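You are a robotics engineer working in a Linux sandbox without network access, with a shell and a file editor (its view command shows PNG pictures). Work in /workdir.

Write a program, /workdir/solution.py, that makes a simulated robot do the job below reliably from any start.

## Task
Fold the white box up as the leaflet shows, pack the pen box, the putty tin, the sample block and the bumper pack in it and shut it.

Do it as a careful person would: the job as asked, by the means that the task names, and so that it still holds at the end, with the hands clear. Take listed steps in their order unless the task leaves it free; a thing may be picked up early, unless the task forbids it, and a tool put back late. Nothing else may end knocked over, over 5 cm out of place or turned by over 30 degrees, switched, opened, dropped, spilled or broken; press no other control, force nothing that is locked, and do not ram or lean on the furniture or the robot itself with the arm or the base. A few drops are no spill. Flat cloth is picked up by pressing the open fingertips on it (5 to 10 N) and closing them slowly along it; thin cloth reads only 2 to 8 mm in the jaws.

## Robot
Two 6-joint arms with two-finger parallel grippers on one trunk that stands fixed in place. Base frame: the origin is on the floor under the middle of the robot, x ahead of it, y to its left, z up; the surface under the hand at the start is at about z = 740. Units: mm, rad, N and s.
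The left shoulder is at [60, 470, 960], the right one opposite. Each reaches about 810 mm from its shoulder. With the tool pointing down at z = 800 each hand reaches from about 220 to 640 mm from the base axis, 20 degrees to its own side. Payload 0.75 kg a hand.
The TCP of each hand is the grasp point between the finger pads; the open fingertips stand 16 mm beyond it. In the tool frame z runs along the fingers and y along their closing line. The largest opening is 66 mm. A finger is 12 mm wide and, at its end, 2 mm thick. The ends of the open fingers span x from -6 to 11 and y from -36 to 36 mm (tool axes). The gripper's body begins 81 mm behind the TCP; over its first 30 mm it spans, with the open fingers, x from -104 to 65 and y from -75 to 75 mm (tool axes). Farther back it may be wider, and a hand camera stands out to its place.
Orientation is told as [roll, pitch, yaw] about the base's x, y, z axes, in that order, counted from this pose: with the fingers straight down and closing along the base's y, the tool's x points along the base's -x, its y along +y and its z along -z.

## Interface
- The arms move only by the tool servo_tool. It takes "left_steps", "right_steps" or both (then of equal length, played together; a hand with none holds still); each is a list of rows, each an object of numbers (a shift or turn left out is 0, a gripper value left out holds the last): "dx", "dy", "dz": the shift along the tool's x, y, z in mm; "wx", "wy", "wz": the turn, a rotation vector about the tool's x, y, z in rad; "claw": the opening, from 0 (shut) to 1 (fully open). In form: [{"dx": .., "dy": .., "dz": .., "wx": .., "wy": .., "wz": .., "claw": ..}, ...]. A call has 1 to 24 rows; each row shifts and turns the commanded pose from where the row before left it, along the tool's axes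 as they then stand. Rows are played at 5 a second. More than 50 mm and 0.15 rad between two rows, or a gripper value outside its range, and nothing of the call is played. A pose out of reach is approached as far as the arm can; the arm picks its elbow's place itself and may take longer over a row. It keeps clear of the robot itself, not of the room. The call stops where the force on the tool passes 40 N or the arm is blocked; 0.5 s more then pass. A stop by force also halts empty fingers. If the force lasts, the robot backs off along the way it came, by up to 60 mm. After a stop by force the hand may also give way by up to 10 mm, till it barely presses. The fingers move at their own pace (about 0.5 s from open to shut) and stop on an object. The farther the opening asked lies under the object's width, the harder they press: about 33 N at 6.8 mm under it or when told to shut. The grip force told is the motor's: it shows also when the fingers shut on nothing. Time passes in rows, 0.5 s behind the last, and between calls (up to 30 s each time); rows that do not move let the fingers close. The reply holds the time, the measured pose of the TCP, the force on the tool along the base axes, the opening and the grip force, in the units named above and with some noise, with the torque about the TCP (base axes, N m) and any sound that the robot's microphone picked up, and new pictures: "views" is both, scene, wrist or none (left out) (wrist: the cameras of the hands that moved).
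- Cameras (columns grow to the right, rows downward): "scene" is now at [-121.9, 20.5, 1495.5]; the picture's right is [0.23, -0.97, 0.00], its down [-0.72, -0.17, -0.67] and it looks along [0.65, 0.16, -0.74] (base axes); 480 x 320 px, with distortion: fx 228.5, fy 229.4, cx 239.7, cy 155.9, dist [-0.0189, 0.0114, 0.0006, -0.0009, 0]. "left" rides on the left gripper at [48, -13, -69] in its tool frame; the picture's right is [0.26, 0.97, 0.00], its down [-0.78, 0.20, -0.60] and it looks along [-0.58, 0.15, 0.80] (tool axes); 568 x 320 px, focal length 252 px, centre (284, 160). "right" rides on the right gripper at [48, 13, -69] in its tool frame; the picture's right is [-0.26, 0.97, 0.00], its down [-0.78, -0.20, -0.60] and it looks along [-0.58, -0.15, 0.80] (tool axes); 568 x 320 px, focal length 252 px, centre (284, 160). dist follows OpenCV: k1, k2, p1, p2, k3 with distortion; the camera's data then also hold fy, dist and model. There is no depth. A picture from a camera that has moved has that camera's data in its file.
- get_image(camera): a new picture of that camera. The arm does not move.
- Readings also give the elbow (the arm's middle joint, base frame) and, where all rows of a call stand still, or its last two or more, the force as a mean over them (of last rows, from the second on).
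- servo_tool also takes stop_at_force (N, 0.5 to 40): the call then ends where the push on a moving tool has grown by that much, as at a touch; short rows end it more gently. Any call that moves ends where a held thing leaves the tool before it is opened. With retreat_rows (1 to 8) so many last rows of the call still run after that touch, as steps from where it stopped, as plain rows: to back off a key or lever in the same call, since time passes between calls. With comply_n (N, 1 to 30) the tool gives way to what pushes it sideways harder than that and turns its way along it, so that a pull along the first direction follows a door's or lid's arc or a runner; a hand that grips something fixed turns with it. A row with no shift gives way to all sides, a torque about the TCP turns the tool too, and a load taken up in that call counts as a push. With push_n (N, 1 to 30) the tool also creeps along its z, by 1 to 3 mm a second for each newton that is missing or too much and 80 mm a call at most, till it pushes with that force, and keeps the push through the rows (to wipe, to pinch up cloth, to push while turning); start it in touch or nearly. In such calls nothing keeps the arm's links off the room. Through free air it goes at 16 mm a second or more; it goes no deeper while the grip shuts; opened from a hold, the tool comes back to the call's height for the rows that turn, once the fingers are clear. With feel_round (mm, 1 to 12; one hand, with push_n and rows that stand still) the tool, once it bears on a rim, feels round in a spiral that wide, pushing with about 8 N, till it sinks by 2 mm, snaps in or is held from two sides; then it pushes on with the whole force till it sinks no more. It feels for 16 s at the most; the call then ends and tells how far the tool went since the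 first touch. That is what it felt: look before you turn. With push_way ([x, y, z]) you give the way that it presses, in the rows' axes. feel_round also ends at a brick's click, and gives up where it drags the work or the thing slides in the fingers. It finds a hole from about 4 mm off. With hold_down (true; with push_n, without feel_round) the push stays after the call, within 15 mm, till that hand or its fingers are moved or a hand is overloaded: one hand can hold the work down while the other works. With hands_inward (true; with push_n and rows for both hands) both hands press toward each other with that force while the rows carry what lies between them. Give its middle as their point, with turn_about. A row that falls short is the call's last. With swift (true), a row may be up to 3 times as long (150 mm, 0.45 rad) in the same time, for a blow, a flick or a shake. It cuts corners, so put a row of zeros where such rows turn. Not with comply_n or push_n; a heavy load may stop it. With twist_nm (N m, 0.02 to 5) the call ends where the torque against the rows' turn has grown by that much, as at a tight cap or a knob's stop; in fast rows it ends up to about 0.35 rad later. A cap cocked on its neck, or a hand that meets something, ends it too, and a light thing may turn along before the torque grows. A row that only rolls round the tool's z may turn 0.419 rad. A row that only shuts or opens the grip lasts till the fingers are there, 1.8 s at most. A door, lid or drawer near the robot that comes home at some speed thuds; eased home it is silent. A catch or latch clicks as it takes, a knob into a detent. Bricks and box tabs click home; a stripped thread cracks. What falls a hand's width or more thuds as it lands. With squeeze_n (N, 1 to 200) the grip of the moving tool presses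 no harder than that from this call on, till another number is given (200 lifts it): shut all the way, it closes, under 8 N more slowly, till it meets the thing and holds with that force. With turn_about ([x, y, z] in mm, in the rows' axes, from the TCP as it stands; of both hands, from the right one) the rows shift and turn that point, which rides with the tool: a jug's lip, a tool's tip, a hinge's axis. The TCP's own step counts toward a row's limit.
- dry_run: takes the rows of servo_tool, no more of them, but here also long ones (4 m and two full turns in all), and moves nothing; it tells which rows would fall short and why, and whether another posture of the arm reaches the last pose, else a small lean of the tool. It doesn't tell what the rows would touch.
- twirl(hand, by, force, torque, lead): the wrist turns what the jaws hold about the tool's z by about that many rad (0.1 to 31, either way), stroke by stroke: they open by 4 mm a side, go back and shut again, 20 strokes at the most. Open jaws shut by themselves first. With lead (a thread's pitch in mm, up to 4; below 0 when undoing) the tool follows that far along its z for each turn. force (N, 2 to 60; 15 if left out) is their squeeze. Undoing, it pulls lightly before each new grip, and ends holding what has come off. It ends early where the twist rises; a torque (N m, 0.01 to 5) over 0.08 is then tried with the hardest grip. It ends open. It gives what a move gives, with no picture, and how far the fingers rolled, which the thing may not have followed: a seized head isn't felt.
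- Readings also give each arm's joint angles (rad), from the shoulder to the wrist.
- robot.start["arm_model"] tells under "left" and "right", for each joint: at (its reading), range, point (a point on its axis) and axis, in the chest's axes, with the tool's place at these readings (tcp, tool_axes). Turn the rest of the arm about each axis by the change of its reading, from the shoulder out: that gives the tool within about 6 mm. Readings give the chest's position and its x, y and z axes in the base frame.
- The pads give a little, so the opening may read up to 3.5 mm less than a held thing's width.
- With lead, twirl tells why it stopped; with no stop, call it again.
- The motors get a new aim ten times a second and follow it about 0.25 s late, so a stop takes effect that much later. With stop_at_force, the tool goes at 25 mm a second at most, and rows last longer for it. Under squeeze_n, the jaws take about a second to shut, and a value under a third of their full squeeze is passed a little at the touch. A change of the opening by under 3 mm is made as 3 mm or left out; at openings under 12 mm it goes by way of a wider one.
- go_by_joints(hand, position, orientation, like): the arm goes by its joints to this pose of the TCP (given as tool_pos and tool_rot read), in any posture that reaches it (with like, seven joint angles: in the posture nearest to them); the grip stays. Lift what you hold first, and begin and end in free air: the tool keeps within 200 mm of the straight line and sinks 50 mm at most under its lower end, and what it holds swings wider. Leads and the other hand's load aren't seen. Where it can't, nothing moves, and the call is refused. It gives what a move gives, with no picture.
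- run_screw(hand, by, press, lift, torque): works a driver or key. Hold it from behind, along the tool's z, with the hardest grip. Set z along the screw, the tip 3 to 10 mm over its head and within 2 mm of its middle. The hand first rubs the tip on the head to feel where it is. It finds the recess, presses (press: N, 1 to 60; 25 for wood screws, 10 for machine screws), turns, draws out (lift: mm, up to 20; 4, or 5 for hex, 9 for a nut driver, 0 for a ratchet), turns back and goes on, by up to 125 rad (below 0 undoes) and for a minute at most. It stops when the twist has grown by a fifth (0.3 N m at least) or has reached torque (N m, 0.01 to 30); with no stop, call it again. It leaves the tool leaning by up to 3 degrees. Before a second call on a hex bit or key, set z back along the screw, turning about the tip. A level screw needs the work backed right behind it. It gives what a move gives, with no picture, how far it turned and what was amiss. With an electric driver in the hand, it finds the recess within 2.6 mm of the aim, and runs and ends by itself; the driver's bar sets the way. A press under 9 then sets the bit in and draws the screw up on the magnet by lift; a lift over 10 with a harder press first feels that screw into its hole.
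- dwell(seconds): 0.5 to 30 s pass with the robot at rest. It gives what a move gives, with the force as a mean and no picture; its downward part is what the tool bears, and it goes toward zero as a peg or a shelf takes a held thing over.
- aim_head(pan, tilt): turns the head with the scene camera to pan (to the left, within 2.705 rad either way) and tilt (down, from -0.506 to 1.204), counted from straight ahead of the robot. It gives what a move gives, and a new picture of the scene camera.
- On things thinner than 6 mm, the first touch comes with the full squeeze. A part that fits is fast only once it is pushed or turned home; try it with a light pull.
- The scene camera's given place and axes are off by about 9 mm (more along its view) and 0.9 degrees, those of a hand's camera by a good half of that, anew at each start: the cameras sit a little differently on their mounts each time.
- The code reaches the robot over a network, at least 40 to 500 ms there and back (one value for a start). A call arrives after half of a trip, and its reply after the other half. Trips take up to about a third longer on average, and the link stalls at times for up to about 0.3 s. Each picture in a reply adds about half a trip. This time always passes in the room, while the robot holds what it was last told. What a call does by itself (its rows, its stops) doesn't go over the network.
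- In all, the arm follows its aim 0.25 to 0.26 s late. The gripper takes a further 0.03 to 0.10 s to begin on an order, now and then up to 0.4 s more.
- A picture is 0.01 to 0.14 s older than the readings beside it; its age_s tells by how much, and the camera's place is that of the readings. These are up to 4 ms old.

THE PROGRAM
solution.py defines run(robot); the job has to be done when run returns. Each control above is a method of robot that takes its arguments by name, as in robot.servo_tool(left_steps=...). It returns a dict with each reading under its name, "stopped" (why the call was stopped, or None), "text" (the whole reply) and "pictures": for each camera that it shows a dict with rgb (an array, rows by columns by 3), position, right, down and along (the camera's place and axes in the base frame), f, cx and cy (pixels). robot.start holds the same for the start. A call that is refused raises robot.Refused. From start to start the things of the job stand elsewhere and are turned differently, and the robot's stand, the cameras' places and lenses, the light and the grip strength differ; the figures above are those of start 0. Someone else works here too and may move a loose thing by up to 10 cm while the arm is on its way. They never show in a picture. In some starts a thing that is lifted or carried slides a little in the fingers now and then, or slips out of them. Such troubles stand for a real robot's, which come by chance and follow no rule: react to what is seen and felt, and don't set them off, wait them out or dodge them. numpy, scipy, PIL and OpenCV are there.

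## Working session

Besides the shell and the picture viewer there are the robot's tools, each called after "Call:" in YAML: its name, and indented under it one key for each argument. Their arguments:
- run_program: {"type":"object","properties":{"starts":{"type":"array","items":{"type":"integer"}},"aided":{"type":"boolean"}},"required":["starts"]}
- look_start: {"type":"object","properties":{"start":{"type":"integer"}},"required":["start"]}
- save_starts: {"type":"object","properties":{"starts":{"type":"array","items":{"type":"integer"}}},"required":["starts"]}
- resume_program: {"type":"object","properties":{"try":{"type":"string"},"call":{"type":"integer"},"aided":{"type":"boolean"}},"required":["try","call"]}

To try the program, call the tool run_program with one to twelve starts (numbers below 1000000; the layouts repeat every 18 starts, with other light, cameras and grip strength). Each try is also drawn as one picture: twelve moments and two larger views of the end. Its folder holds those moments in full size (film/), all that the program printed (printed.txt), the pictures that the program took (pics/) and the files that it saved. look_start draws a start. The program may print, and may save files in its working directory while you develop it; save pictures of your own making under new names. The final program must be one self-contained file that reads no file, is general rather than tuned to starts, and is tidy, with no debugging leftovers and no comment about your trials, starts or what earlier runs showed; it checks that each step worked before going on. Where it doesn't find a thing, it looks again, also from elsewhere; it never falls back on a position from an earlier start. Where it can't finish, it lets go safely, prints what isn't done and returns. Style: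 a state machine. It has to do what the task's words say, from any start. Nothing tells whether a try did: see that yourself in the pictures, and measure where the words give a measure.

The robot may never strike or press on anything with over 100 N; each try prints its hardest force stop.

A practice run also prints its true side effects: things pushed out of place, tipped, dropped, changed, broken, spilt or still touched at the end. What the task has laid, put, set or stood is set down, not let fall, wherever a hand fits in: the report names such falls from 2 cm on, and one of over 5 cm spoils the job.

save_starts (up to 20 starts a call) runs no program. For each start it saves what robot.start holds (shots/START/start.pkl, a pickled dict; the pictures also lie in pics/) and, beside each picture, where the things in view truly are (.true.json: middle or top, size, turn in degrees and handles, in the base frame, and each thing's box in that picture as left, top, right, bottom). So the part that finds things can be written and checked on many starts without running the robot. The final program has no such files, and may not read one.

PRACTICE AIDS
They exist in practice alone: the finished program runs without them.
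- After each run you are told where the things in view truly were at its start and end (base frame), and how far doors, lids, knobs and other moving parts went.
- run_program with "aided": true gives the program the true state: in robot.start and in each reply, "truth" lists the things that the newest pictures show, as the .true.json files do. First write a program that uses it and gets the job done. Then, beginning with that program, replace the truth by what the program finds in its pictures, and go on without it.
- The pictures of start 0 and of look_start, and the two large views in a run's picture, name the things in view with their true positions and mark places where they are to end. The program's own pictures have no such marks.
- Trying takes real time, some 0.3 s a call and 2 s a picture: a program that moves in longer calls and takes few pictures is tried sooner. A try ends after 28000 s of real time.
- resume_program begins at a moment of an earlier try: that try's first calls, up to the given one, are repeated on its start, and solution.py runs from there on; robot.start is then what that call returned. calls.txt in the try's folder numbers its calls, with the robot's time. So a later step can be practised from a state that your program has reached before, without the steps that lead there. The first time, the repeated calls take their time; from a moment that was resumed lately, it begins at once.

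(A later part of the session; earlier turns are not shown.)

```bash
cd /workdir && wc -l src/* dev/*.py && cat src/10_geometry.py src/20_rig.py
```

```text
  168 src/10_geometry.py
  173 src/20_rig.py
  111 src/30_box.py
  200 src/40_vision.py
  145 src/50_planning.py
   49 src/60_job.py
  117 src/65_folds.py
    9 dev/build.py
   15 dev/e.py
   52 dev/fit0.py
   73 dev/fit1.py
   39 dev/fit2.py
   32 dev/fit3.py
   50 dev/fit4.py
   27 dev/fitk.py
   21 dev/fitk2.py
   86 dev/harness.py
   13 dev/kin_check.py
   49 dev/lib0.py
   37 dev/lib1.py
   68 dev/lib2.py
    7 dev/load.py
   25 dev/plot.py
   20 dev/show.py
   15 dev/t1.py
   19 dev/t2.py
   22 dev/t3.py
   18 dev/t4.py
   21 dev/t5.py
    9 dev/tops.py
 1690 total
"""Fold the white box, pack the four things in it and shut it."""
import itertools

import cv2
import numpy as np
from scipy.spatial.transform import Rotation

# ---------------------------------------------------------------- geometry

TABLE = 740.0
UP = np.array([0.0, 0.0, 1.0])
DOWNWARD = np.diag([-1.0, 1.0, -1.0])
rad, deg, norm = np.radians, np.degrees, np.linalg.norm


class Trouble(Exception):
    """A step could not be done."""


def vec(*values):
    return np.array(values, float)


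def unit(v):
    v = np.asarray(v, float)
    return v / (norm(v, axis=-1, keepdims=True) + 1e-12)


def wrap(angle):
    return (angle + np.pi) % (2 * np.pi) - np.pi


def rot_y(angle):
    c, s = np.cos(angle), np.sin(angle)
    return np.array([[c, 0, s], [0, 1, 0], [-s, 0, c]])


def rot_z(angle):
    c, s = np.cos(angle), np.sin(angle)
    return np.array([[c, -s, 0], [s, c, 0], [0, 0, 1]])


def turn(w):
    """The rotation matrix of a rotation vector."""
    angle = np.sqrt(w[0] ** 2 + w[1] ** 2 + w[2] ** 2) + 1e-12
    k = np.array([[0, -w[2], w[1]], [w[2], 0, -w[0]], [-w[1], w[0], 0]]) / angle
    return np.eye(3) + np.sin(angle) * k + (1 - np.cos(angle)) * k @ k


def rotvec(matrix):
    return Rotation.from_matrix(matrix).as_rotvec()


def frame(z, y):
    """Axes with this z, and a y as near to the given one as it can be."""
    z = unit(z)
    y = unit(y - z * np.dot(y, z))
    return np.column_stack([np.cross(y, z), y, z])


class Pose:
    """A rigid motion: calling it moves points, @ chains two."""

    def __init__(self, p=(0, 0, 0), R=np.eye(3)):
        self.p, self.R = np.asarray(p, float), R

    def __call__(self, points):
        return np.asarray(points, float) @ self.R.T + self.p

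    def __matmul__(self, other):
        return Pose(self.R @ other.p + self.p, self.R @ other.R)

    def back(self, points):
        return (np.asarray(points, float) - self.p) @ self.R

    def inverse(self):
        return Pose(-self.p @ self.R, self.R.T)

    def shifted(self, by):
        return Pose(self.p + by, self.R)

    def toward(self, other, part):
        return Pose(self.p + part * (other.p - self.p), self.R @ turn(part * rotvec(self.R.T @ other.R)))


def about(pivot, w):
    """The turn by the rotation vector w about a point."""
    R = turn(w)
    return Pose(pivot - R @ pivot, R)


# ---------------------------------------------------------------- the arms' build

SIDE = {"left": 1.0, "right": -1.0}
SHOULDER = {hand: vec(60, 470 * side, 960) for hand, side in SIDE.items()}
UPPER_ARM, FOREARM, HAND = vec(59.5, 0, 300), 300.05, 199.75
JOINT_LOW = vec(-3.0, -1.78, 0.33, -3.0, -1.79, -2.97)
JOINT_HIGH = vec(3.0, 1.20, 3.05, 3.0, 2.15, 2.97)
JAW = 66.0


def links(hand, q):
    """The elbow, the wrist and the tool's pose at these joint angles."""
    s = -SIDE[hand]
    R = rot_z(s * q[0]) @ rot_y(q[1])
    elbow = SHOULDER[hand] + R @ UPPER_ARM
    R = R @ rot_y(q[2])
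    wrist = elbow + R[:, 2] * FOREARM
    R = R @ rot_z(s * q[3]) @ rot_y(q[4]) @ rot_z(s * q[5])
    return elbow, wrist, Pose(wrist + R[:, 2] * HAND, R)


def forward(hand, q):
    return links(hand, q)[2]


def postures(hand, pose):
    """The joint angles, wrist bent down and wrist bent up, that give a pose; none if it is too far."""
    s = -SIDE[hand]
    wrist = pose.p - pose.R[:, 2] * HAND - SHOULDER[hand]
    upper, kink = norm(UPPER_ARM), np.arctan2(UPPER_ARM[0], UPPER_ARM[2])
    cosine = (wrist @ wrist - upper ** 2 - FOREARM ** 2) / (2 * upper * FOREARM)
    if abs(cosine) > 1:
        return []
    bend, waist = np.arccos(cosine), np.arctan2(wrist[1], wrist[0])
    lean = (np.arctan2(np.hypot(wrist[0], wrist[1]), wrist[2]) - kink
            - np.arctan2(FOREARM * np.sin(bend), upper + FOREARM * cosine))
    M = (rot_z(waist) @ rot_y(lean + bend + kink)).T @ pose.R
    return [vec(s * waist, lean, bend + kink, s * np.arctan2(k * M[1, 2], k * M[0, 2]),
                k * np.arccos(np.clip(M[2, 2], -1, 1)), s * np.arctan2(k * M[2, 1], -k * M[2, 0])) for k in (1, -1)]


def nearest_posture(hand, pose, near):
    found = postures(hand, pose)
    return min(found, key=lambda q: abs(wrap(q - near)).sum()) if found else None


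def in_range(q):
    return q is not None and bool((q > JOINT_LOW).all() and (q < JOINT_HIGH).all())


def gravity_load(q):
    """The torque of the arm's weight on each joint, in N m."""
    slope = q[1] + q[2]
    elbow = 3.44 * np.sin(slope) + 0.68 * (np.sin(slope) * np.cos(q[4]) + np.cos(slope) * np.sin(q[4]) * np.cos(q[3]))
    return vec(0, 6.1 * np.sin(q[1] + 0.166) + elbow, elbow, -0.68 * np.sin(slope) * np.sin(q[4]) * np.sin(q[3]),
               0.68 * (np.cos(slope) * np.sin(q[4]) + np.sin(slope) * np.cos(q[4]) * np.cos(q[3])), 0)


def push_load(hand, q, force):
    """The torque on each joint that makes the fingertips push with a force."""
    tips = np.array([forward(hand, q + step)(fingertip()) for step in np.eye(7, 6) * 1e-4])
    return (tips[:6] - tips[6]) @ force * 10


def fingertip(opening=0.0, side=0.0):
    """The middle of a finger's end in the tool's frame."""
    return vec(3.8, side * opening / 2, 15.9)


def low_corner(R, opening=0.0, side=0.0):
    """The corner of a finger's end that is lowest when the tool has these axes."""
    return fingertip(opening, side) - vec(5 * np.clip(10 * R[2, 0], -1, 1), 0, 0)


def tip_at(point, R, tip=fingertip()):
    """The tool's pose that puts a point of the hand at a place."""
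    return Pose(point - R @ tip, R)


# ---------------------------------------------------------------- moving the arms

JOINT_PLAY = vec(4.6, 4.7, 7.8, 2.7, 1.8, 5.2) / 1000
PLAY_BY_LOAD = vec(0, 1.16, 0, 0, 0, 0) / 1000
JOINT_DROOP = vec(0, 2.9, 2.86, 13, 10, 0) / 1000
JOINT_STIFFNESS = vec(43, 265, 227, 78, 37, 10.4)


def rows_for(change):
    """How many rows a change of push needs: the arms are soft, so the command has far to go."""
    return int(norm(change * (1, 1, 0.4)) / 2.5) + 1


class Arm:
    """One arm: where it is wanted, what it was told, and how its readings differ from the truth."""

    def __init__(self, rig, name):
        self.rig, self.name = rig, name
        self.errors = np.zeros(14)    # six joint offsets, two sags, the camera's shift and turn on its mount
        self.claw = self.opening() / JAW
        self.forget(self.read_pose())

    def forget(self, told):
        """Begin anew from where the arm stands."""
        self.told = told
        self.q = self.drive = self.joints()
        self.lead = np.zeros(6)       # which way each joint last went
        self.trim = np.zeros(6)
        self.push = np.zeros(3)       # the force that the fingertips are to press with

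    def read_pose(self):
        reply = self.rig.reply
        R = Rotation.from_euler("xyz", reply[self.name + "_tool_rot"]).as_matrix() @ DOWNWARD
        return Pose(reply[self.name + "_tool_pos"], R)

    def read_joints(self):
        return np.delete(self.rig.reply[self.name + "_joint angles"], 2)

    def opening(self):
        return self.rig.reply[self.name + "_opening"]

    def force(self):
        return np.array(self.rig.reply[self.name + "_ft_force"])

    def offsets(self, q, errors=None):
        errors = self.errors if errors is None else errors
        return errors[:6] + vec(0, errors[6] / 10, errors[7] / 4, 0, 0, 0) * gravity_load(q)

    def joints(self):
        q = self.read_joints()
        return q + self.offsets(q)

    def pose(self):
        """Where the tool is."""
        return forward(self.name, self.joints())

    def aim(self):
        """Where the tool is wanted."""
        return forward(self.name, self.q)

    def row_to(self, q):
        """The row that takes the arm to these true joint angles, with friction and droop made up for."""
        load = gravity_load(q)
        drive = q + push_load(self.name, q, self.push) / JOINT_STIFFNESS if self.push.any() else q
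        self.lead = np.clip(self.lead + (drive - self.drive) / 0.001, -1, 1)
        self.q, self.drive = q, drive
        step = self.told.inverse() @ forward(self.name, drive - self.offsets(q) - JOINT_DROOP * load + self.trim
                                             + (JOINT_PLAY + PLAY_BY_LOAD * abs(load)) * self.lead)
        shift, w = step.p.round(1), rotvec(step.R).round(3)
        self.told = self.told @ Pose(shift, turn(w))
        return dict(zip(("dx", "dy", "dz", "wx", "wy", "wz"), map(float, [*shift, *w])))

    def through(self, poses, step=25.0, start=None):
        """Joint angles along straight lines through these poses, or None where that is out of reach."""
        q = self.q if start is None else start
        here, path = forward(self.name, q), []
        for pose in poses:
            count = int(max(norm(pose.p - here.p), 250 * norm(rotvec(here.R.T @ pose.R))) / step) + 1
            for i in range(1, count + 1):
                before, q = q, nearest_posture(self.name, here.toward(pose, i / count), q)
                if not in_range(q) or abs(q - before).max() > 0.7:
                    return None
                path.append(q)
            here = pose
        return path

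    def swing(self, goal, start=None):
        """Joint angles on the direct way to a posture."""
        start = self.q if start is None else start
        marks = [forward(self.name, q) for q in np.linspace(start, goal, 9)]
        longest = max(max(norm(a.p - b.p) / 32, norm(rotvec(a.R.T @ b.R)) / 0.11) for a, b in zip(marks, marks[1:]))
        return list(np.linspace(start, goal, int(max(8 * longest, abs(goal - start).max() / 0.2)) + 2)[1:])


class Rig:
    """The robot with its two arms and its newest readings."""

    def __init__(self, robot):
        self.robot, self.reply = robot, robot.start
        self.arms = {name: Arm(self, name) for name in SIDE}

    def call(self, control, **arguments):
        reply = getattr(self.robot, control)(**arguments)
        if "time" in reply:
            self.reply = reply
        return reply

    def anchor(self, arm, pose):
        """Go to an absolute pose in free air, so that the commanded pose is known exactly."""
        self.call("go_by_joints", hand=arm.name, position=pose.p.tolist(),
                  orientation=Rotation.from_matrix(pose.R @ DOWNWARD).as_euler("xyz").tolist(),
                  like=list(self.reply[arm.name + "_joint angles"]))
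        arm.forget(pose)

    def play(self, paths, claws=None, pushes=None, **how):
        """Play joint paths of one arm or both. An opening or a push is one value to go to, or one for each row."""
        tracks = {}
        for arm, path in paths.items():
            claw, push = (claws or {}).get(arm), (pushes or {}).get(arm)
            push = arm.push if push is None else np.array(push, float)
            if push.ndim == 1:
                push = np.linspace(arm.push, push, max(len(path), rows_for(push - arm.push)) + 1)[1:]
            tracks[arm] = (path, push, [None] if claw is None else np.atleast_1d(claw))
        count = max(len(track) for three in tracks.values() for track in three)
        for first in range(0, count, 24):
            steps = {arm.name + "_steps": [] for arm in tracks}
            for arm, i in itertools.product(tracks, range(first, min(first + 24, count))):
                q, arm.push, claw = (track[min(i, len(track) - 1)] for track in tracks[arm])
                row = arm.row_to(q)
                if claw is not None:
                    arm.claw = row["claw"] = float(claw)
                steps[arm.name + "_steps"].append(row)
            stopped = self.call("servo_tool", **steps, **how)["stopped"]
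            if stopped:
                for arm in tracks:
                    arm.forget(arm.read_pose())
                raise Trouble(stopped)

    def move(self, arm, *poses, step=25.0, claw=None, push=None, **how):
        path = arm.through(poses, step)
        if path is None:
            raise Trouble(f"the {arm.name} hand can't reach")
        self.play({arm: path or [arm.q]}, {arm: claw}, {arm: push}, **how)

    def follow(self, arm, poses, pushes, step=8.0):
        """Move through poses with a push for each."""
        path, forces = [arm.q], [arm.push]
        for pose, push in zip(poses, pushes):
            leg = arm.through([pose], step, path[-1])
            if leg is None:
                raise Trouble(f"the {arm.name} hand can't reach")
            leg += [leg[-1]] * (rows_for(push - forces[-1]) - len(leg))
            path += leg
            forces += list(np.linspace(forces[-1], push, len(leg) + 1)[1:])
        self.play({arm: path[1:]}, pushes={arm: forces[1:]})

    def shift(self, arm, by, **how):
        self.move(arm, arm.aim().shifted(by), **how)

    def settle(self, *arms, within=1.2):
        """In free air, trim the commands till the tools are where they are wanted."""
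        for _ in range(3):
            off = [arm for arm in arms if norm(arm.pose().p - arm.aim().p) > within]
            if not off:
                return
            for arm in off:
                miss = arm.q - arm.joints()
                miss[abs(miss) < 0.0012] = 0
                arm.trim += 0.9 * miss
                arm.lead = np.clip(arm.lead + miss / 0.0015, -1, 1)
            self.play({arm: [arm.q] for arm in off})
```

```bash
cd /workdir && cat src/30_box.py src/50_planning.py src/60_job.py src/65_folds.py
```

```text
# ---------------------------------------------------------------- the box

CARD = 741.2


def mirrored(half):
    return half + [(-x, y) for x, y in half[::-1]]


def box_panels():
    """Each panel's parent, crease point, crease axis and outline on the flat blank (y toward the lid)."""
    panels = {
        "base": (None, (0, 0), (1, 0), mirrored([(91.5, -96.5), (91.5, 96.5)])),
        "front": ("base", (0, -96.5), (-1, 0), mirrored([(93.8, -145.6), (93.8, -96.5)])),
        "rim": ("front", (0, -145.6), (-1, 0), mirrored([(89.3, -152.3), (89.3, -145.6)])),
        "inner": ("rim", (0, -152.3), (-1, 0), mirrored([(86.8, -197.6), (89.3, -152.3)])),
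        "back": ("base", (0, 96.5), (1, 0), mirrored([(90.7, 96.5), (90.7, 145.8)])),
        "lid": ("back", (0, 145.8), (1, 0), mirrored([(87.3, 145.8), (87.3, 328.4)])),
        "flap": ("lid", (0, 328.4), (1, 0), mirrored([(82.2, 328.4), (71, 369)])),
    }
    for s, mark in ((1, "+"), (-1, "-")):
        def sided(points):
            return [(s * x, y) for x, y in points[::s]]
        panels["side" + mark] = ("base", (s * 91.5, 0), (0, -s),
                                 sided([(91.5, -93), (141, -93), (141, 93), (91.5, 93)]))
        panels["front ear" + mark] = ("side" + mark, (s * 117, -93), (-1, 0),
                                      sided([(95.3, -93), (95.3, -151.5), (129, -151.5), (139, -132), (139, -93)]))
        panels["back ear" + mark] = ("side" + mark, (s * 117, 93), (1, 0),
                                     sided([(93.5, 93), (139, 93), (138.5, 128.3), (127.8, 148.4), (93.5, 148.4)]))
        panels["wing" + mark] = ("lid", (s * 87.5, 237), (0, -s),
                                 sided([(87.5, 150.8), (97, 154), (107, 163), (117, 177), (126.6, 196.4),
                                        (126.5, 305.7), (87.5, 321)]))
    return {name: (parent, vec(*pivot, 0), vec(*axis, 0), np.array([(x, y, 0.0) for x, y in outline]))
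            for name, (parent, pivot, axis, outline) in panels.items()}


PANELS = box_panels()
CREASES = [name for name in PANELS if name != "base"]


class Box:
    """Where the box lies on the table, and each crease's angle in degrees."""

    def __init__(self, x, y, yaw, angles=None):
        self.place = vec(x, y, yaw)
        self.angles = dict.fromkeys(CREASES, 0.0)
        self.angles.update(angles or {})

    def pose(self):
        return Pose((*self.place[:2], CARD), rot_z(self.place[2]))

    def folded(self, angles):
        return Box(*self.place, {**self.angles, **angles})

    def frames(self):
        """For each panel, the motion that takes the flat blank's points to where they are."""
        frames = {"base": self.pose()}
        for name in CREASES:
            parent, pivot, axis, _ = PANELS[name]
            frames[name] = frames[parent] @ about(pivot, axis * rad(self.angles[name]))
        return frames

    def crease(self, name):
        """Axes on a panel's crease: x toward its parent, y along the crease, z off the parent's inner face."""
        parent, pivot, axis, _ = PANELS[name]
        return self.frames()[parent] @ Pose(pivot, frame(UP, axis))


def inside_by(outline, points):
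    """How far points lie within a convex outline that runs anticlockwise; negative outside."""
    along = unit(np.roll(outline, -1, 0) - outline)[:, :2]
    inward = along[:, ::-1] * (-1, 1)
    return (points[..., :2] @ inward.T - (outline[:, :2] * inward).sum(1)).min(-1)


def cut_edges():
    """Points along the blank's cut edges: panel, place, direction, and the free width beside each."""
    runs = []
    for name, (_, _, _, outline) in PANELS.items():
        runs += [(name, a, b, None) for a, b in zip(outline, np.roll(outline, -1, 0))]
    for x in (-69, 32.5):
        runs += [("base", vec(x, -86, 0), vec(x + 36.5, -86, 0), 4.5),
                 ("base", vec(x + 36.5, -90.5, 0), vec(x, -90.5, 0), 4.5)]
    found = []
    for name, a, b, gap in runs:
        along = unit(b - a)
        count = max(1, round(norm(b - a) / 5))
        for i in range(count):
            point = a + (b - a) * (i + 0.5) / count
            if point[1] < -197 and 34 < abs(point[0]) < 68:
                point[1] = -200.4
            beside = point + np.outer(np.arange(0.7, 30), np.cross(along, UP))
            covered = np.any([inside_by(panel[3], beside) > -0.2 for panel in PANELS.values()], 0)
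            free = gap or (float(covered.argmax()) if covered.any() else 99.0)
            if free > 0:
                found.append((name, point, along, free))
    return [np.array(column) for column in zip(*found)]


EDGE_PANEL, EDGE_POINT, EDGE_ALONG, EDGE_FREE = cut_edges()
EDGES_OF = {name: np.flatnonzero(EDGE_PANEL == name) for name in PANELS}


def placed(frames, flat=EDGE_POINT):
    """Where points that belong to the cut edges are."""
    points = np.empty_like(flat)
    for name, rows in EDGES_OF.items():
        points[rows] = frames[name](flat[rows])
    return points


# ---------------------------------------------------------------- keeping clear

HAND_BALLS = np.array([(0, y, -93, 21) for y in (-58, -30, 0, 30, 58)] + [
    (0, 0, -130, 34), (0, 0, -170, 34), (0, 0, -200, 40), (-83, 0, -114, 31), (-48, 0, -120, 20), (52, 0, -74, 20)],
    float)
FINGER_BALLS = np.array([(3.8, 1, 11, 4), (3, 4, 2, 6.5), (2, 7, -10, 11), (1, 11, -28, 16), (0, 12, -55, 20)])
FINGERS = 2 * len(FINGER_BALLS)
DECK_FRONT, DECK_TOP = 165.0, 840.0


def arm_balls(hand, q, opening):
    """Balls that cover an arm, fingers first: their middles and radii."""
    elbow, wrist, tool = links(hand, q)
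    finger = FINGER_BALLS + (0, opening / 2, 0, 0)
    balls = np.vstack([finger, finger * (1, -1, 1, 1), HAND_BALLS])
    return np.vstack([tool(balls[:, :3]), np.linspace(wrist, elbow, 7)[1:]]), np.r_[balls[:, 3], [38.0] * 6]


class Obstacles:
    """What an arm must keep off: table, deck, leaflet, the other arm and the box."""

    def __init__(self, arm, other, box, leaflet):
        self.arm, self.leaflet = arm, leaflet
        self.other = arm_balls(other.name, other.q, other.claw * JAW)
        self.frames = box.frames() if box else {}

    def gaps(self, q, opening=None):
        """Each ball's distance from the table, from the box, and from all the rest."""
        middles, radii = arm_balls(self.arm.name, q, self.arm.claw * JAW if opening is None else opening)
        rest = (norm(middles[:, None] - self.other[0], axis=2) - self.other[1]).min(1)
        rest = np.minimum(rest, np.maximum(middles[:, 0] - DECK_FRONT, middles[:, 2] - DECK_TOP))
        if self.leaflet:
            local = self.leaflet.back(middles)
            beside = np.maximum(abs(local[:, 1]) - 200, local[:, 2] - 280)
            rest = np.minimum(rest, np.maximum(0.2 * local[:, 2] - local[:, 0], beside))
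        box = np.full(len(radii), 1e3)
        for name, placing in self.frames.items():
            local = placing.back(middles)
            box = np.minimum(box, np.hypot(local[:, 2], np.minimum(inside_by(PANELS[name][3], local), 0)))
        return middles[:, 2] - TABLE - radii, box - radii, rest - radii

    def room(self, q):
        table, box, rest = self.gaps(q)
        return min(table.min() - 20, box.min(), rest.min())

    def ease(self, poses, opening):
        """How well the arm can pass through these poses: 1 with room to spare, under 0 not at all."""
        worst, before = 1.0, None
        for pose in poses:
            q = (postures(self.arm.name, pose) or [None])[0]
            if not in_range(q) or (before is not None and abs(q - before).max() > 1.5):
                return -9.0
            table, box, rest = self.gaps(q, opening)
            worst = min(worst, (q[2] - 0.4) / 0.35, (q[4] - 0.12) / 0.25, (2.97 - abs(q[5])) / 0.3,
                        table[FINGERS:].min() / 20, box[FINGERS:].min() / 12, rest.min() / 25)
            before = q
            if worst < 0:
                break
        return worst

    def route(self, goal, start=None):
        """A clear joint path to a posture: direct if it can be, else by way of one or two others."""
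        arm = self.arm
        start = arm.q if start is None else start
        ends = [(forward(arm.name, q).p, self.room(q)) for q in (start, goal)]

        def leg(a, b):
            path = arm.swing(b, a)
            for q in np.linspace(a, b, 2 * len(path) + 1)[1:]:
                place = forward(arm.name, q).p
                if self.room(q) < min([18.0] + [room - 1 + 0.15 * norm(place - p) for p, room in ends]):
                    return None
            return path

        direct = leg(start, goal)
        if direct:
            return direct
        chance = np.random.default_rng(0)
        outs, ins = [], []
        for attempt in range(300):
            scatter = min(1.0, attempt / 60)
            part = (0, 1, 0.5)[attempt % 3] if attempt < 18 else chance.uniform()
            via = (start + part * (goal - start) + scatter * chance.normal(size=6) * (0.3, 0.2, 0.3, 0.4, 0.3, 0.4)
                   - vec(0, 0.08 + 0.07 * (attempt // 3 % 6), 0, 0, 0, 0))
            if not in_range(via):
                continue
            out, into = leg(start, via), leg(via, goal)
            if out and into:
                return out + into
            for other, rest in (ins if out else outs if into else [])[-4:]:
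                link = leg(via, other) if out else leg(other, via)
                if link:
                    return out + link + rest if out else rest + link + into
            if out or into:
                (outs if out else ins).append((via, out or into))
        raise Trouble(f"no clear way for the {arm.name} arm")


def leaning(hand, point, out, sideways=0.0, roll=0.0):
    """Tool axes at a point: fingers down, leaning away from the shoulder and sideways."""
    away = point - SHOULDER[hand]
    return rot_z(np.arctan2(away[1], away[0])) @ turn(vec(sideways, -out, 0)) @ DOWNWARD @ rot_z(roll)


def survey_postures(arm, box, obstacles):
    """Postures from which the hand's camera sees the flat blank so that its pictures tell the arm's errors."""
    chance = np.random.default_rng(1)
    points, along = box.pose()(EDGE_POINT[EDGE_FREE > 9]), EDGE_ALONG[EDGE_FREE > 9] @ box.pose().R.T
    mount, known, chosen = camera_mount(arm.name), np.eye(14), []

    def camera(q, errors):
        return forward(arm.name, q + arm.offsets(q, errors)) @ mount @ nudge(errors[8:])

    def information(q):
        eye = camera(q, np.zeros(14))
        local = eye.back(points)
        u, v = (local[:, :2] / np.maximum(local[:, 2:], 1)).T
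        seen = (abs(u) < 1.0) & (abs(v) < 0.55) & ((v < -0.25) | (abs(u) < 0.25))
        if seen.sum() < 50:
            return np.zeros((14, 14))
        normals = unit(np.cross(local[seen], along[seen] @ eye.R))
        J = np.hstack([normals, np.cross(local[seen], normals)]) * 250 / norm(local[seen], axis=1)[:, None]
        steps = [eye.inverse() @ camera(q, errors) for errors in np.diag(ARM_ERRORS)]
        K = np.array([np.r_[step.p, step.R[2, 1], step.R[0, 2], step.R[1, 0]] for step in steps]).T
        doubt = np.linalg.inv(0.3 * J.T @ J + 1e-6 * np.eye(6)) + np.diag([0.3] * 3 + [4e-6] * 3)
        return K.T @ np.linalg.solve(doubt, K)

    for roll in (0, 0.9, 1.7, 2.4, 0.4, -0.9, -1.7, -2.4):
        candidates = []
        for _ in range(1500):
            place = box.pose()(chance.uniform((-170, -260, 65), (140, 380, 170)))
            R = leaning(arm.name, place, chance.uniform(-0.3, 0.8), chance.uniform(-0.6, 0.6),
                        roll + chance.uniform(-0.3, 0.3))
            q = (postures(arm.name, Pose(place, R)) or [None])[0]
            if in_range(q) and q[4] > 0.35 and abs(q[3]) < 1.3 and q[2] > 0.5 and obstacles.room(q) > 30:
                candidates.append((q, information(q)))
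                if len(candidates) == 50:
                    break
        if candidates:
            q, gained = max(candidates, key=lambda c: np.linalg.slogdet(known + c[1])[1])
            known = known + gained
            chosen.append(q)
    return chosen


# ---------------------------------------------------------------- the job

LEANS = (20, -20, 28, -28, 10, -10, 36, -36, 43, -43)


class Job:
    def __init__(self, robot):
        self.rig = Rig(robot)
        self.left, self.right = self.rig.arms["left"], self.rig.arms["right"]
        self.head_errors = np.zeros(6)
        self.box = self.leaflet = None

    def other(self, arm):
        return self.right if arm is self.left else self.left

    def obstacles(self, arm):
        return Obstacles(arm, self.other(arm), self.box, self.leaflet)

    def view(self, arm=None):
        name = arm.name if arm else "scene"
        return View(self.rig.call("get_image", camera=name)["pictures"][name], arm, self.head_errors)

    def travel(self, arm, q, claw=None):
        arm.trim *= 0.3
        self.rig.play({arm: self.obstacles(arm).route(q) + [q]}, None if claw is None else {arm: claw})

    def rest_pose(self, arm):
        return Pose((300, 480 * SIDE[arm.name], 1000), DOWNWARD)

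    def rest(self, arm):
        self.travel(arm, postures(arm.name, self.rest_pose(arm))[0])

    def survey(self):
        rig = self.rig
        for arm in rig.arms.values():
            rig.anchor(arm, self.rest_pose(arm))
        rig.call("aim_head", pan=0.0, tilt=0.85)
        views = [self.view()]
        self.box = find_blank(views[0])
        self.leaflet = Pose((self.box.place[0] + 220, self.box.place[1], TABLE))
        for arm in rig.arms.values():
            for q in survey_postures(arm, self.box, self.obstacles(arm)):
                self.travel(arm, q)
                views.append(self.view(arm))
            self.rest(arm)
        self.head_errors, miss = calibrate(views, list(rig.arms.values()), self.box)
        note("calibrated", miss, self.box.place)

    # ------------------------------------------------------------ strokes

    def best(self, arm, stroke, options, opening=JAW):
        """The first of the options that lets the arm do a stroke with ease, else the easiest."""
        obstacles, best = self.obstacles(arm), (0.0, None)
        for option in options:
            ease = obstacles.ease(stroke(*option), opening)
            if ease > best[0]:
                best = (ease, option)
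            if ease >= 1:
                break
        if best[1] is None:
            raise Trouble(f"the {arm.name} hand has no room")
        note("best", arm.name, round(best[0], 2), best[1])
        return best[1]

    def approach(self, arm, pose, claw, height=25.0):
        self.travel(arm, postures(arm.name, pose.shifted(height * UP))[0], claw)
        self.rig.move(arm, pose, step=8)

    def leave(self, arm, by=45 * UP):
        self.rig.follow(arm, [arm.aim(), arm.aim().shifted(by)], [0 * UP, 0 * UP], step=12)

    def hold(self, arm, x, y, force=20.0):
        """Press the card to the table with both fingertips."""
        point = self.box.pose()((x, y, 1.5))

        def stroke(swing, lean):
            R = rot_z(rad(swing) * -SIDE[arm.name]) @ leaning(arm.name, point, rad(lean))
            return [tip_at(point + height * UP, R, low_corner(R)) for height in (0, 60)]

        option = self.best(arm, stroke, itertools.product((20, 35, 0, -20), (30, 38, 20, 45, 10)))
        self.approach(arm, stroke(*option)[0], 1.0, 60)
        self.rig.move(arm, push=-force * UP)

    def astride(self, name, lean, flip, tilt):
        """Tool axes with the jaws across a crease, leaning along it and tilted about it."""
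        axes = frame(vec(0, np.sin(rad(lean)), -np.cos(rad(lean))), vec(-flip, 0, 0))
        return self.box.crease(name).R @ rot_y(rad(tilt)) @ axes

    def pinch_up(self, arm, name, width, places):
        """Raise a flat panel's edge: one finger presses by the crease, the other squeezes the edge and turns it up."""
        crease = self.box.crease(name)

        def stroke(along, lean, flip):
            def pose(tilt, opening):
                R = self.astride(name, lean, flip, tilt)
                return tip_at(crease((57 - width, along, 1.5)), R, low_corner(R, opening, -flip))
            return [pose(-2.6, JAW), pose(-2.6, 57)] + [pose(tilt, 54 - tilt / 6) for tilt in (-1, 3, 9, 15, 21, 27, 33)]

        poses = stroke(*self.best(arm, stroke, itertools.product(places, LEANS, (1, -1))))
        self.approach(arm, poses[0], 1.0)
        self.rig.move(arm, push=-22 * UP)
        self.rig.move(arm, poses[1], claw=0.62, squeeze_n=15)
        self.rig.move(arm, *poses[2:], step=50)
        self.rig.move(arm, push=0 * UP)
        self.rig.shift(arm, crease.R @ (-4, 0, 14), claw=1.0, step=5)

    def hook_over(self, arm, name, width, places, peak, force):
        """Fold a panel whose edge stands off the table, with a finger behind it, and hold it till it has set."""
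        crease, start = self.box.crease(name), self.box.angles[name]
        angles = rad(np.linspace(start, peak, 12))

        def stroke(tilt, along, lean, flip):
            R = self.astride(name, lean, flip, -tilt)
            pad = rad(85 - tilt)
            depth = min(width * np.sin(angles[0]) / np.sin(pad) - 2, 0.27 * width)
            tips = [rot_y(a) @ (-width, along, -1.5) + depth * rot_y(max(a, pad))[:, 0] for a in angles]
            return [tip_at(crease(tip), R, low_corner(R, JAW, flip))
                    for tip in [tips[0] - (7 + depth * np.cos(pad), 0, 0)] + tips]

        poses = stroke(*self.best(arm, stroke, itertools.product((25, 15, 5, 0), places, LEANS, (1, -1))))
        pushes = [crease.R @ rot_y(a) @ (3.0 * max(np.cos(a), 0), 0, force) for a in angles]
        self.approach(arm, poses[0], 1.0, 15)
        self.rig.follow(arm, poses[1:], pushes)
        self.rig.call("dwell", seconds=7)
        self.rig.follow(arm, [poses[-3], poses[-6], poses[-6].shifted(crease.R @ (-8, 0, 30))], [0 * UP] * 3, step=12)

    def sweep(self, arm, name, spot, states, force, options):
        """Push a spot of a panel's outer face through these states of the box with the shut fingers."""
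        frames = [state.frames()[name] for state in states]

        def stroke(*option):
            R = leaning(arm.name, frames[0](spot), *rad(option))
            return [tip_at(placing(spot), R) for placing in frames]

        poses = stroke(*self.best(arm, stroke, options, 0.0))
        self.approach(arm, poses[0], 0.0, 35)
        self.rig.follow(arm, poses[1:], [force * placing.R[:, 2] for placing in frames[1:]])
        self.rig.call("dwell", seconds=6)
        return poses

    def fold_ear(self, arm, name):
        _, pivot, _, _ = PANELS[name]
        spot = vec(np.sign(pivot[0]) * 120, np.sign(pivot[1]) * 130, -6)
        states = [self.box.folded({name: angle}) for angle in np.linspace(-22, 145, 14)]
        poses = self.sweep(arm, name, spot, states, 1.0, itertools.product((0, 10, 20, 30), (0, -15, 15), (0,)))
        self.rig.follow(arm, [poses[-3], poses[-5], poses[-6].shifted(40 * UP)], [0 * UP] * 3, step=12)

    def slide(self, goal):
        """Slide the flat blank to a place with a hand pressed on each end."""
        spots = {self.front_arm: vec(0, -60, 1.5), self.lid_arm: vec(0, 220, 1.5)}
        count = int(max(norm(goal[:2] - self.box.place[:2]), 200 * abs(goal[2] - self.box.place[2])) / 6) + 2
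        boxes = [Box(*place).pose() for place in np.linspace(self.box.place, goal, count)]
        paths, pushes = {}, {}
        for arm, spot in spots.items():
            def stroke(lean):
                R = leaning(arm.name, boxes[0](spot), rad(lean))
                return [tip_at(box(spot), R, low_corner(R)) for box in boxes]
            poses = stroke(*self.best(arm, stroke, [(10,), (20,), (30,), (0,), (40,)], 0.0))
            self.approach(arm, poses[0], 0.0)
            self.rig.move(arm, push=-6 * UP)
            paths[arm] = arm.through(poses[1:])
        self.rig.play(paths)
        for arm in spots:
            self.leave(arm)
```

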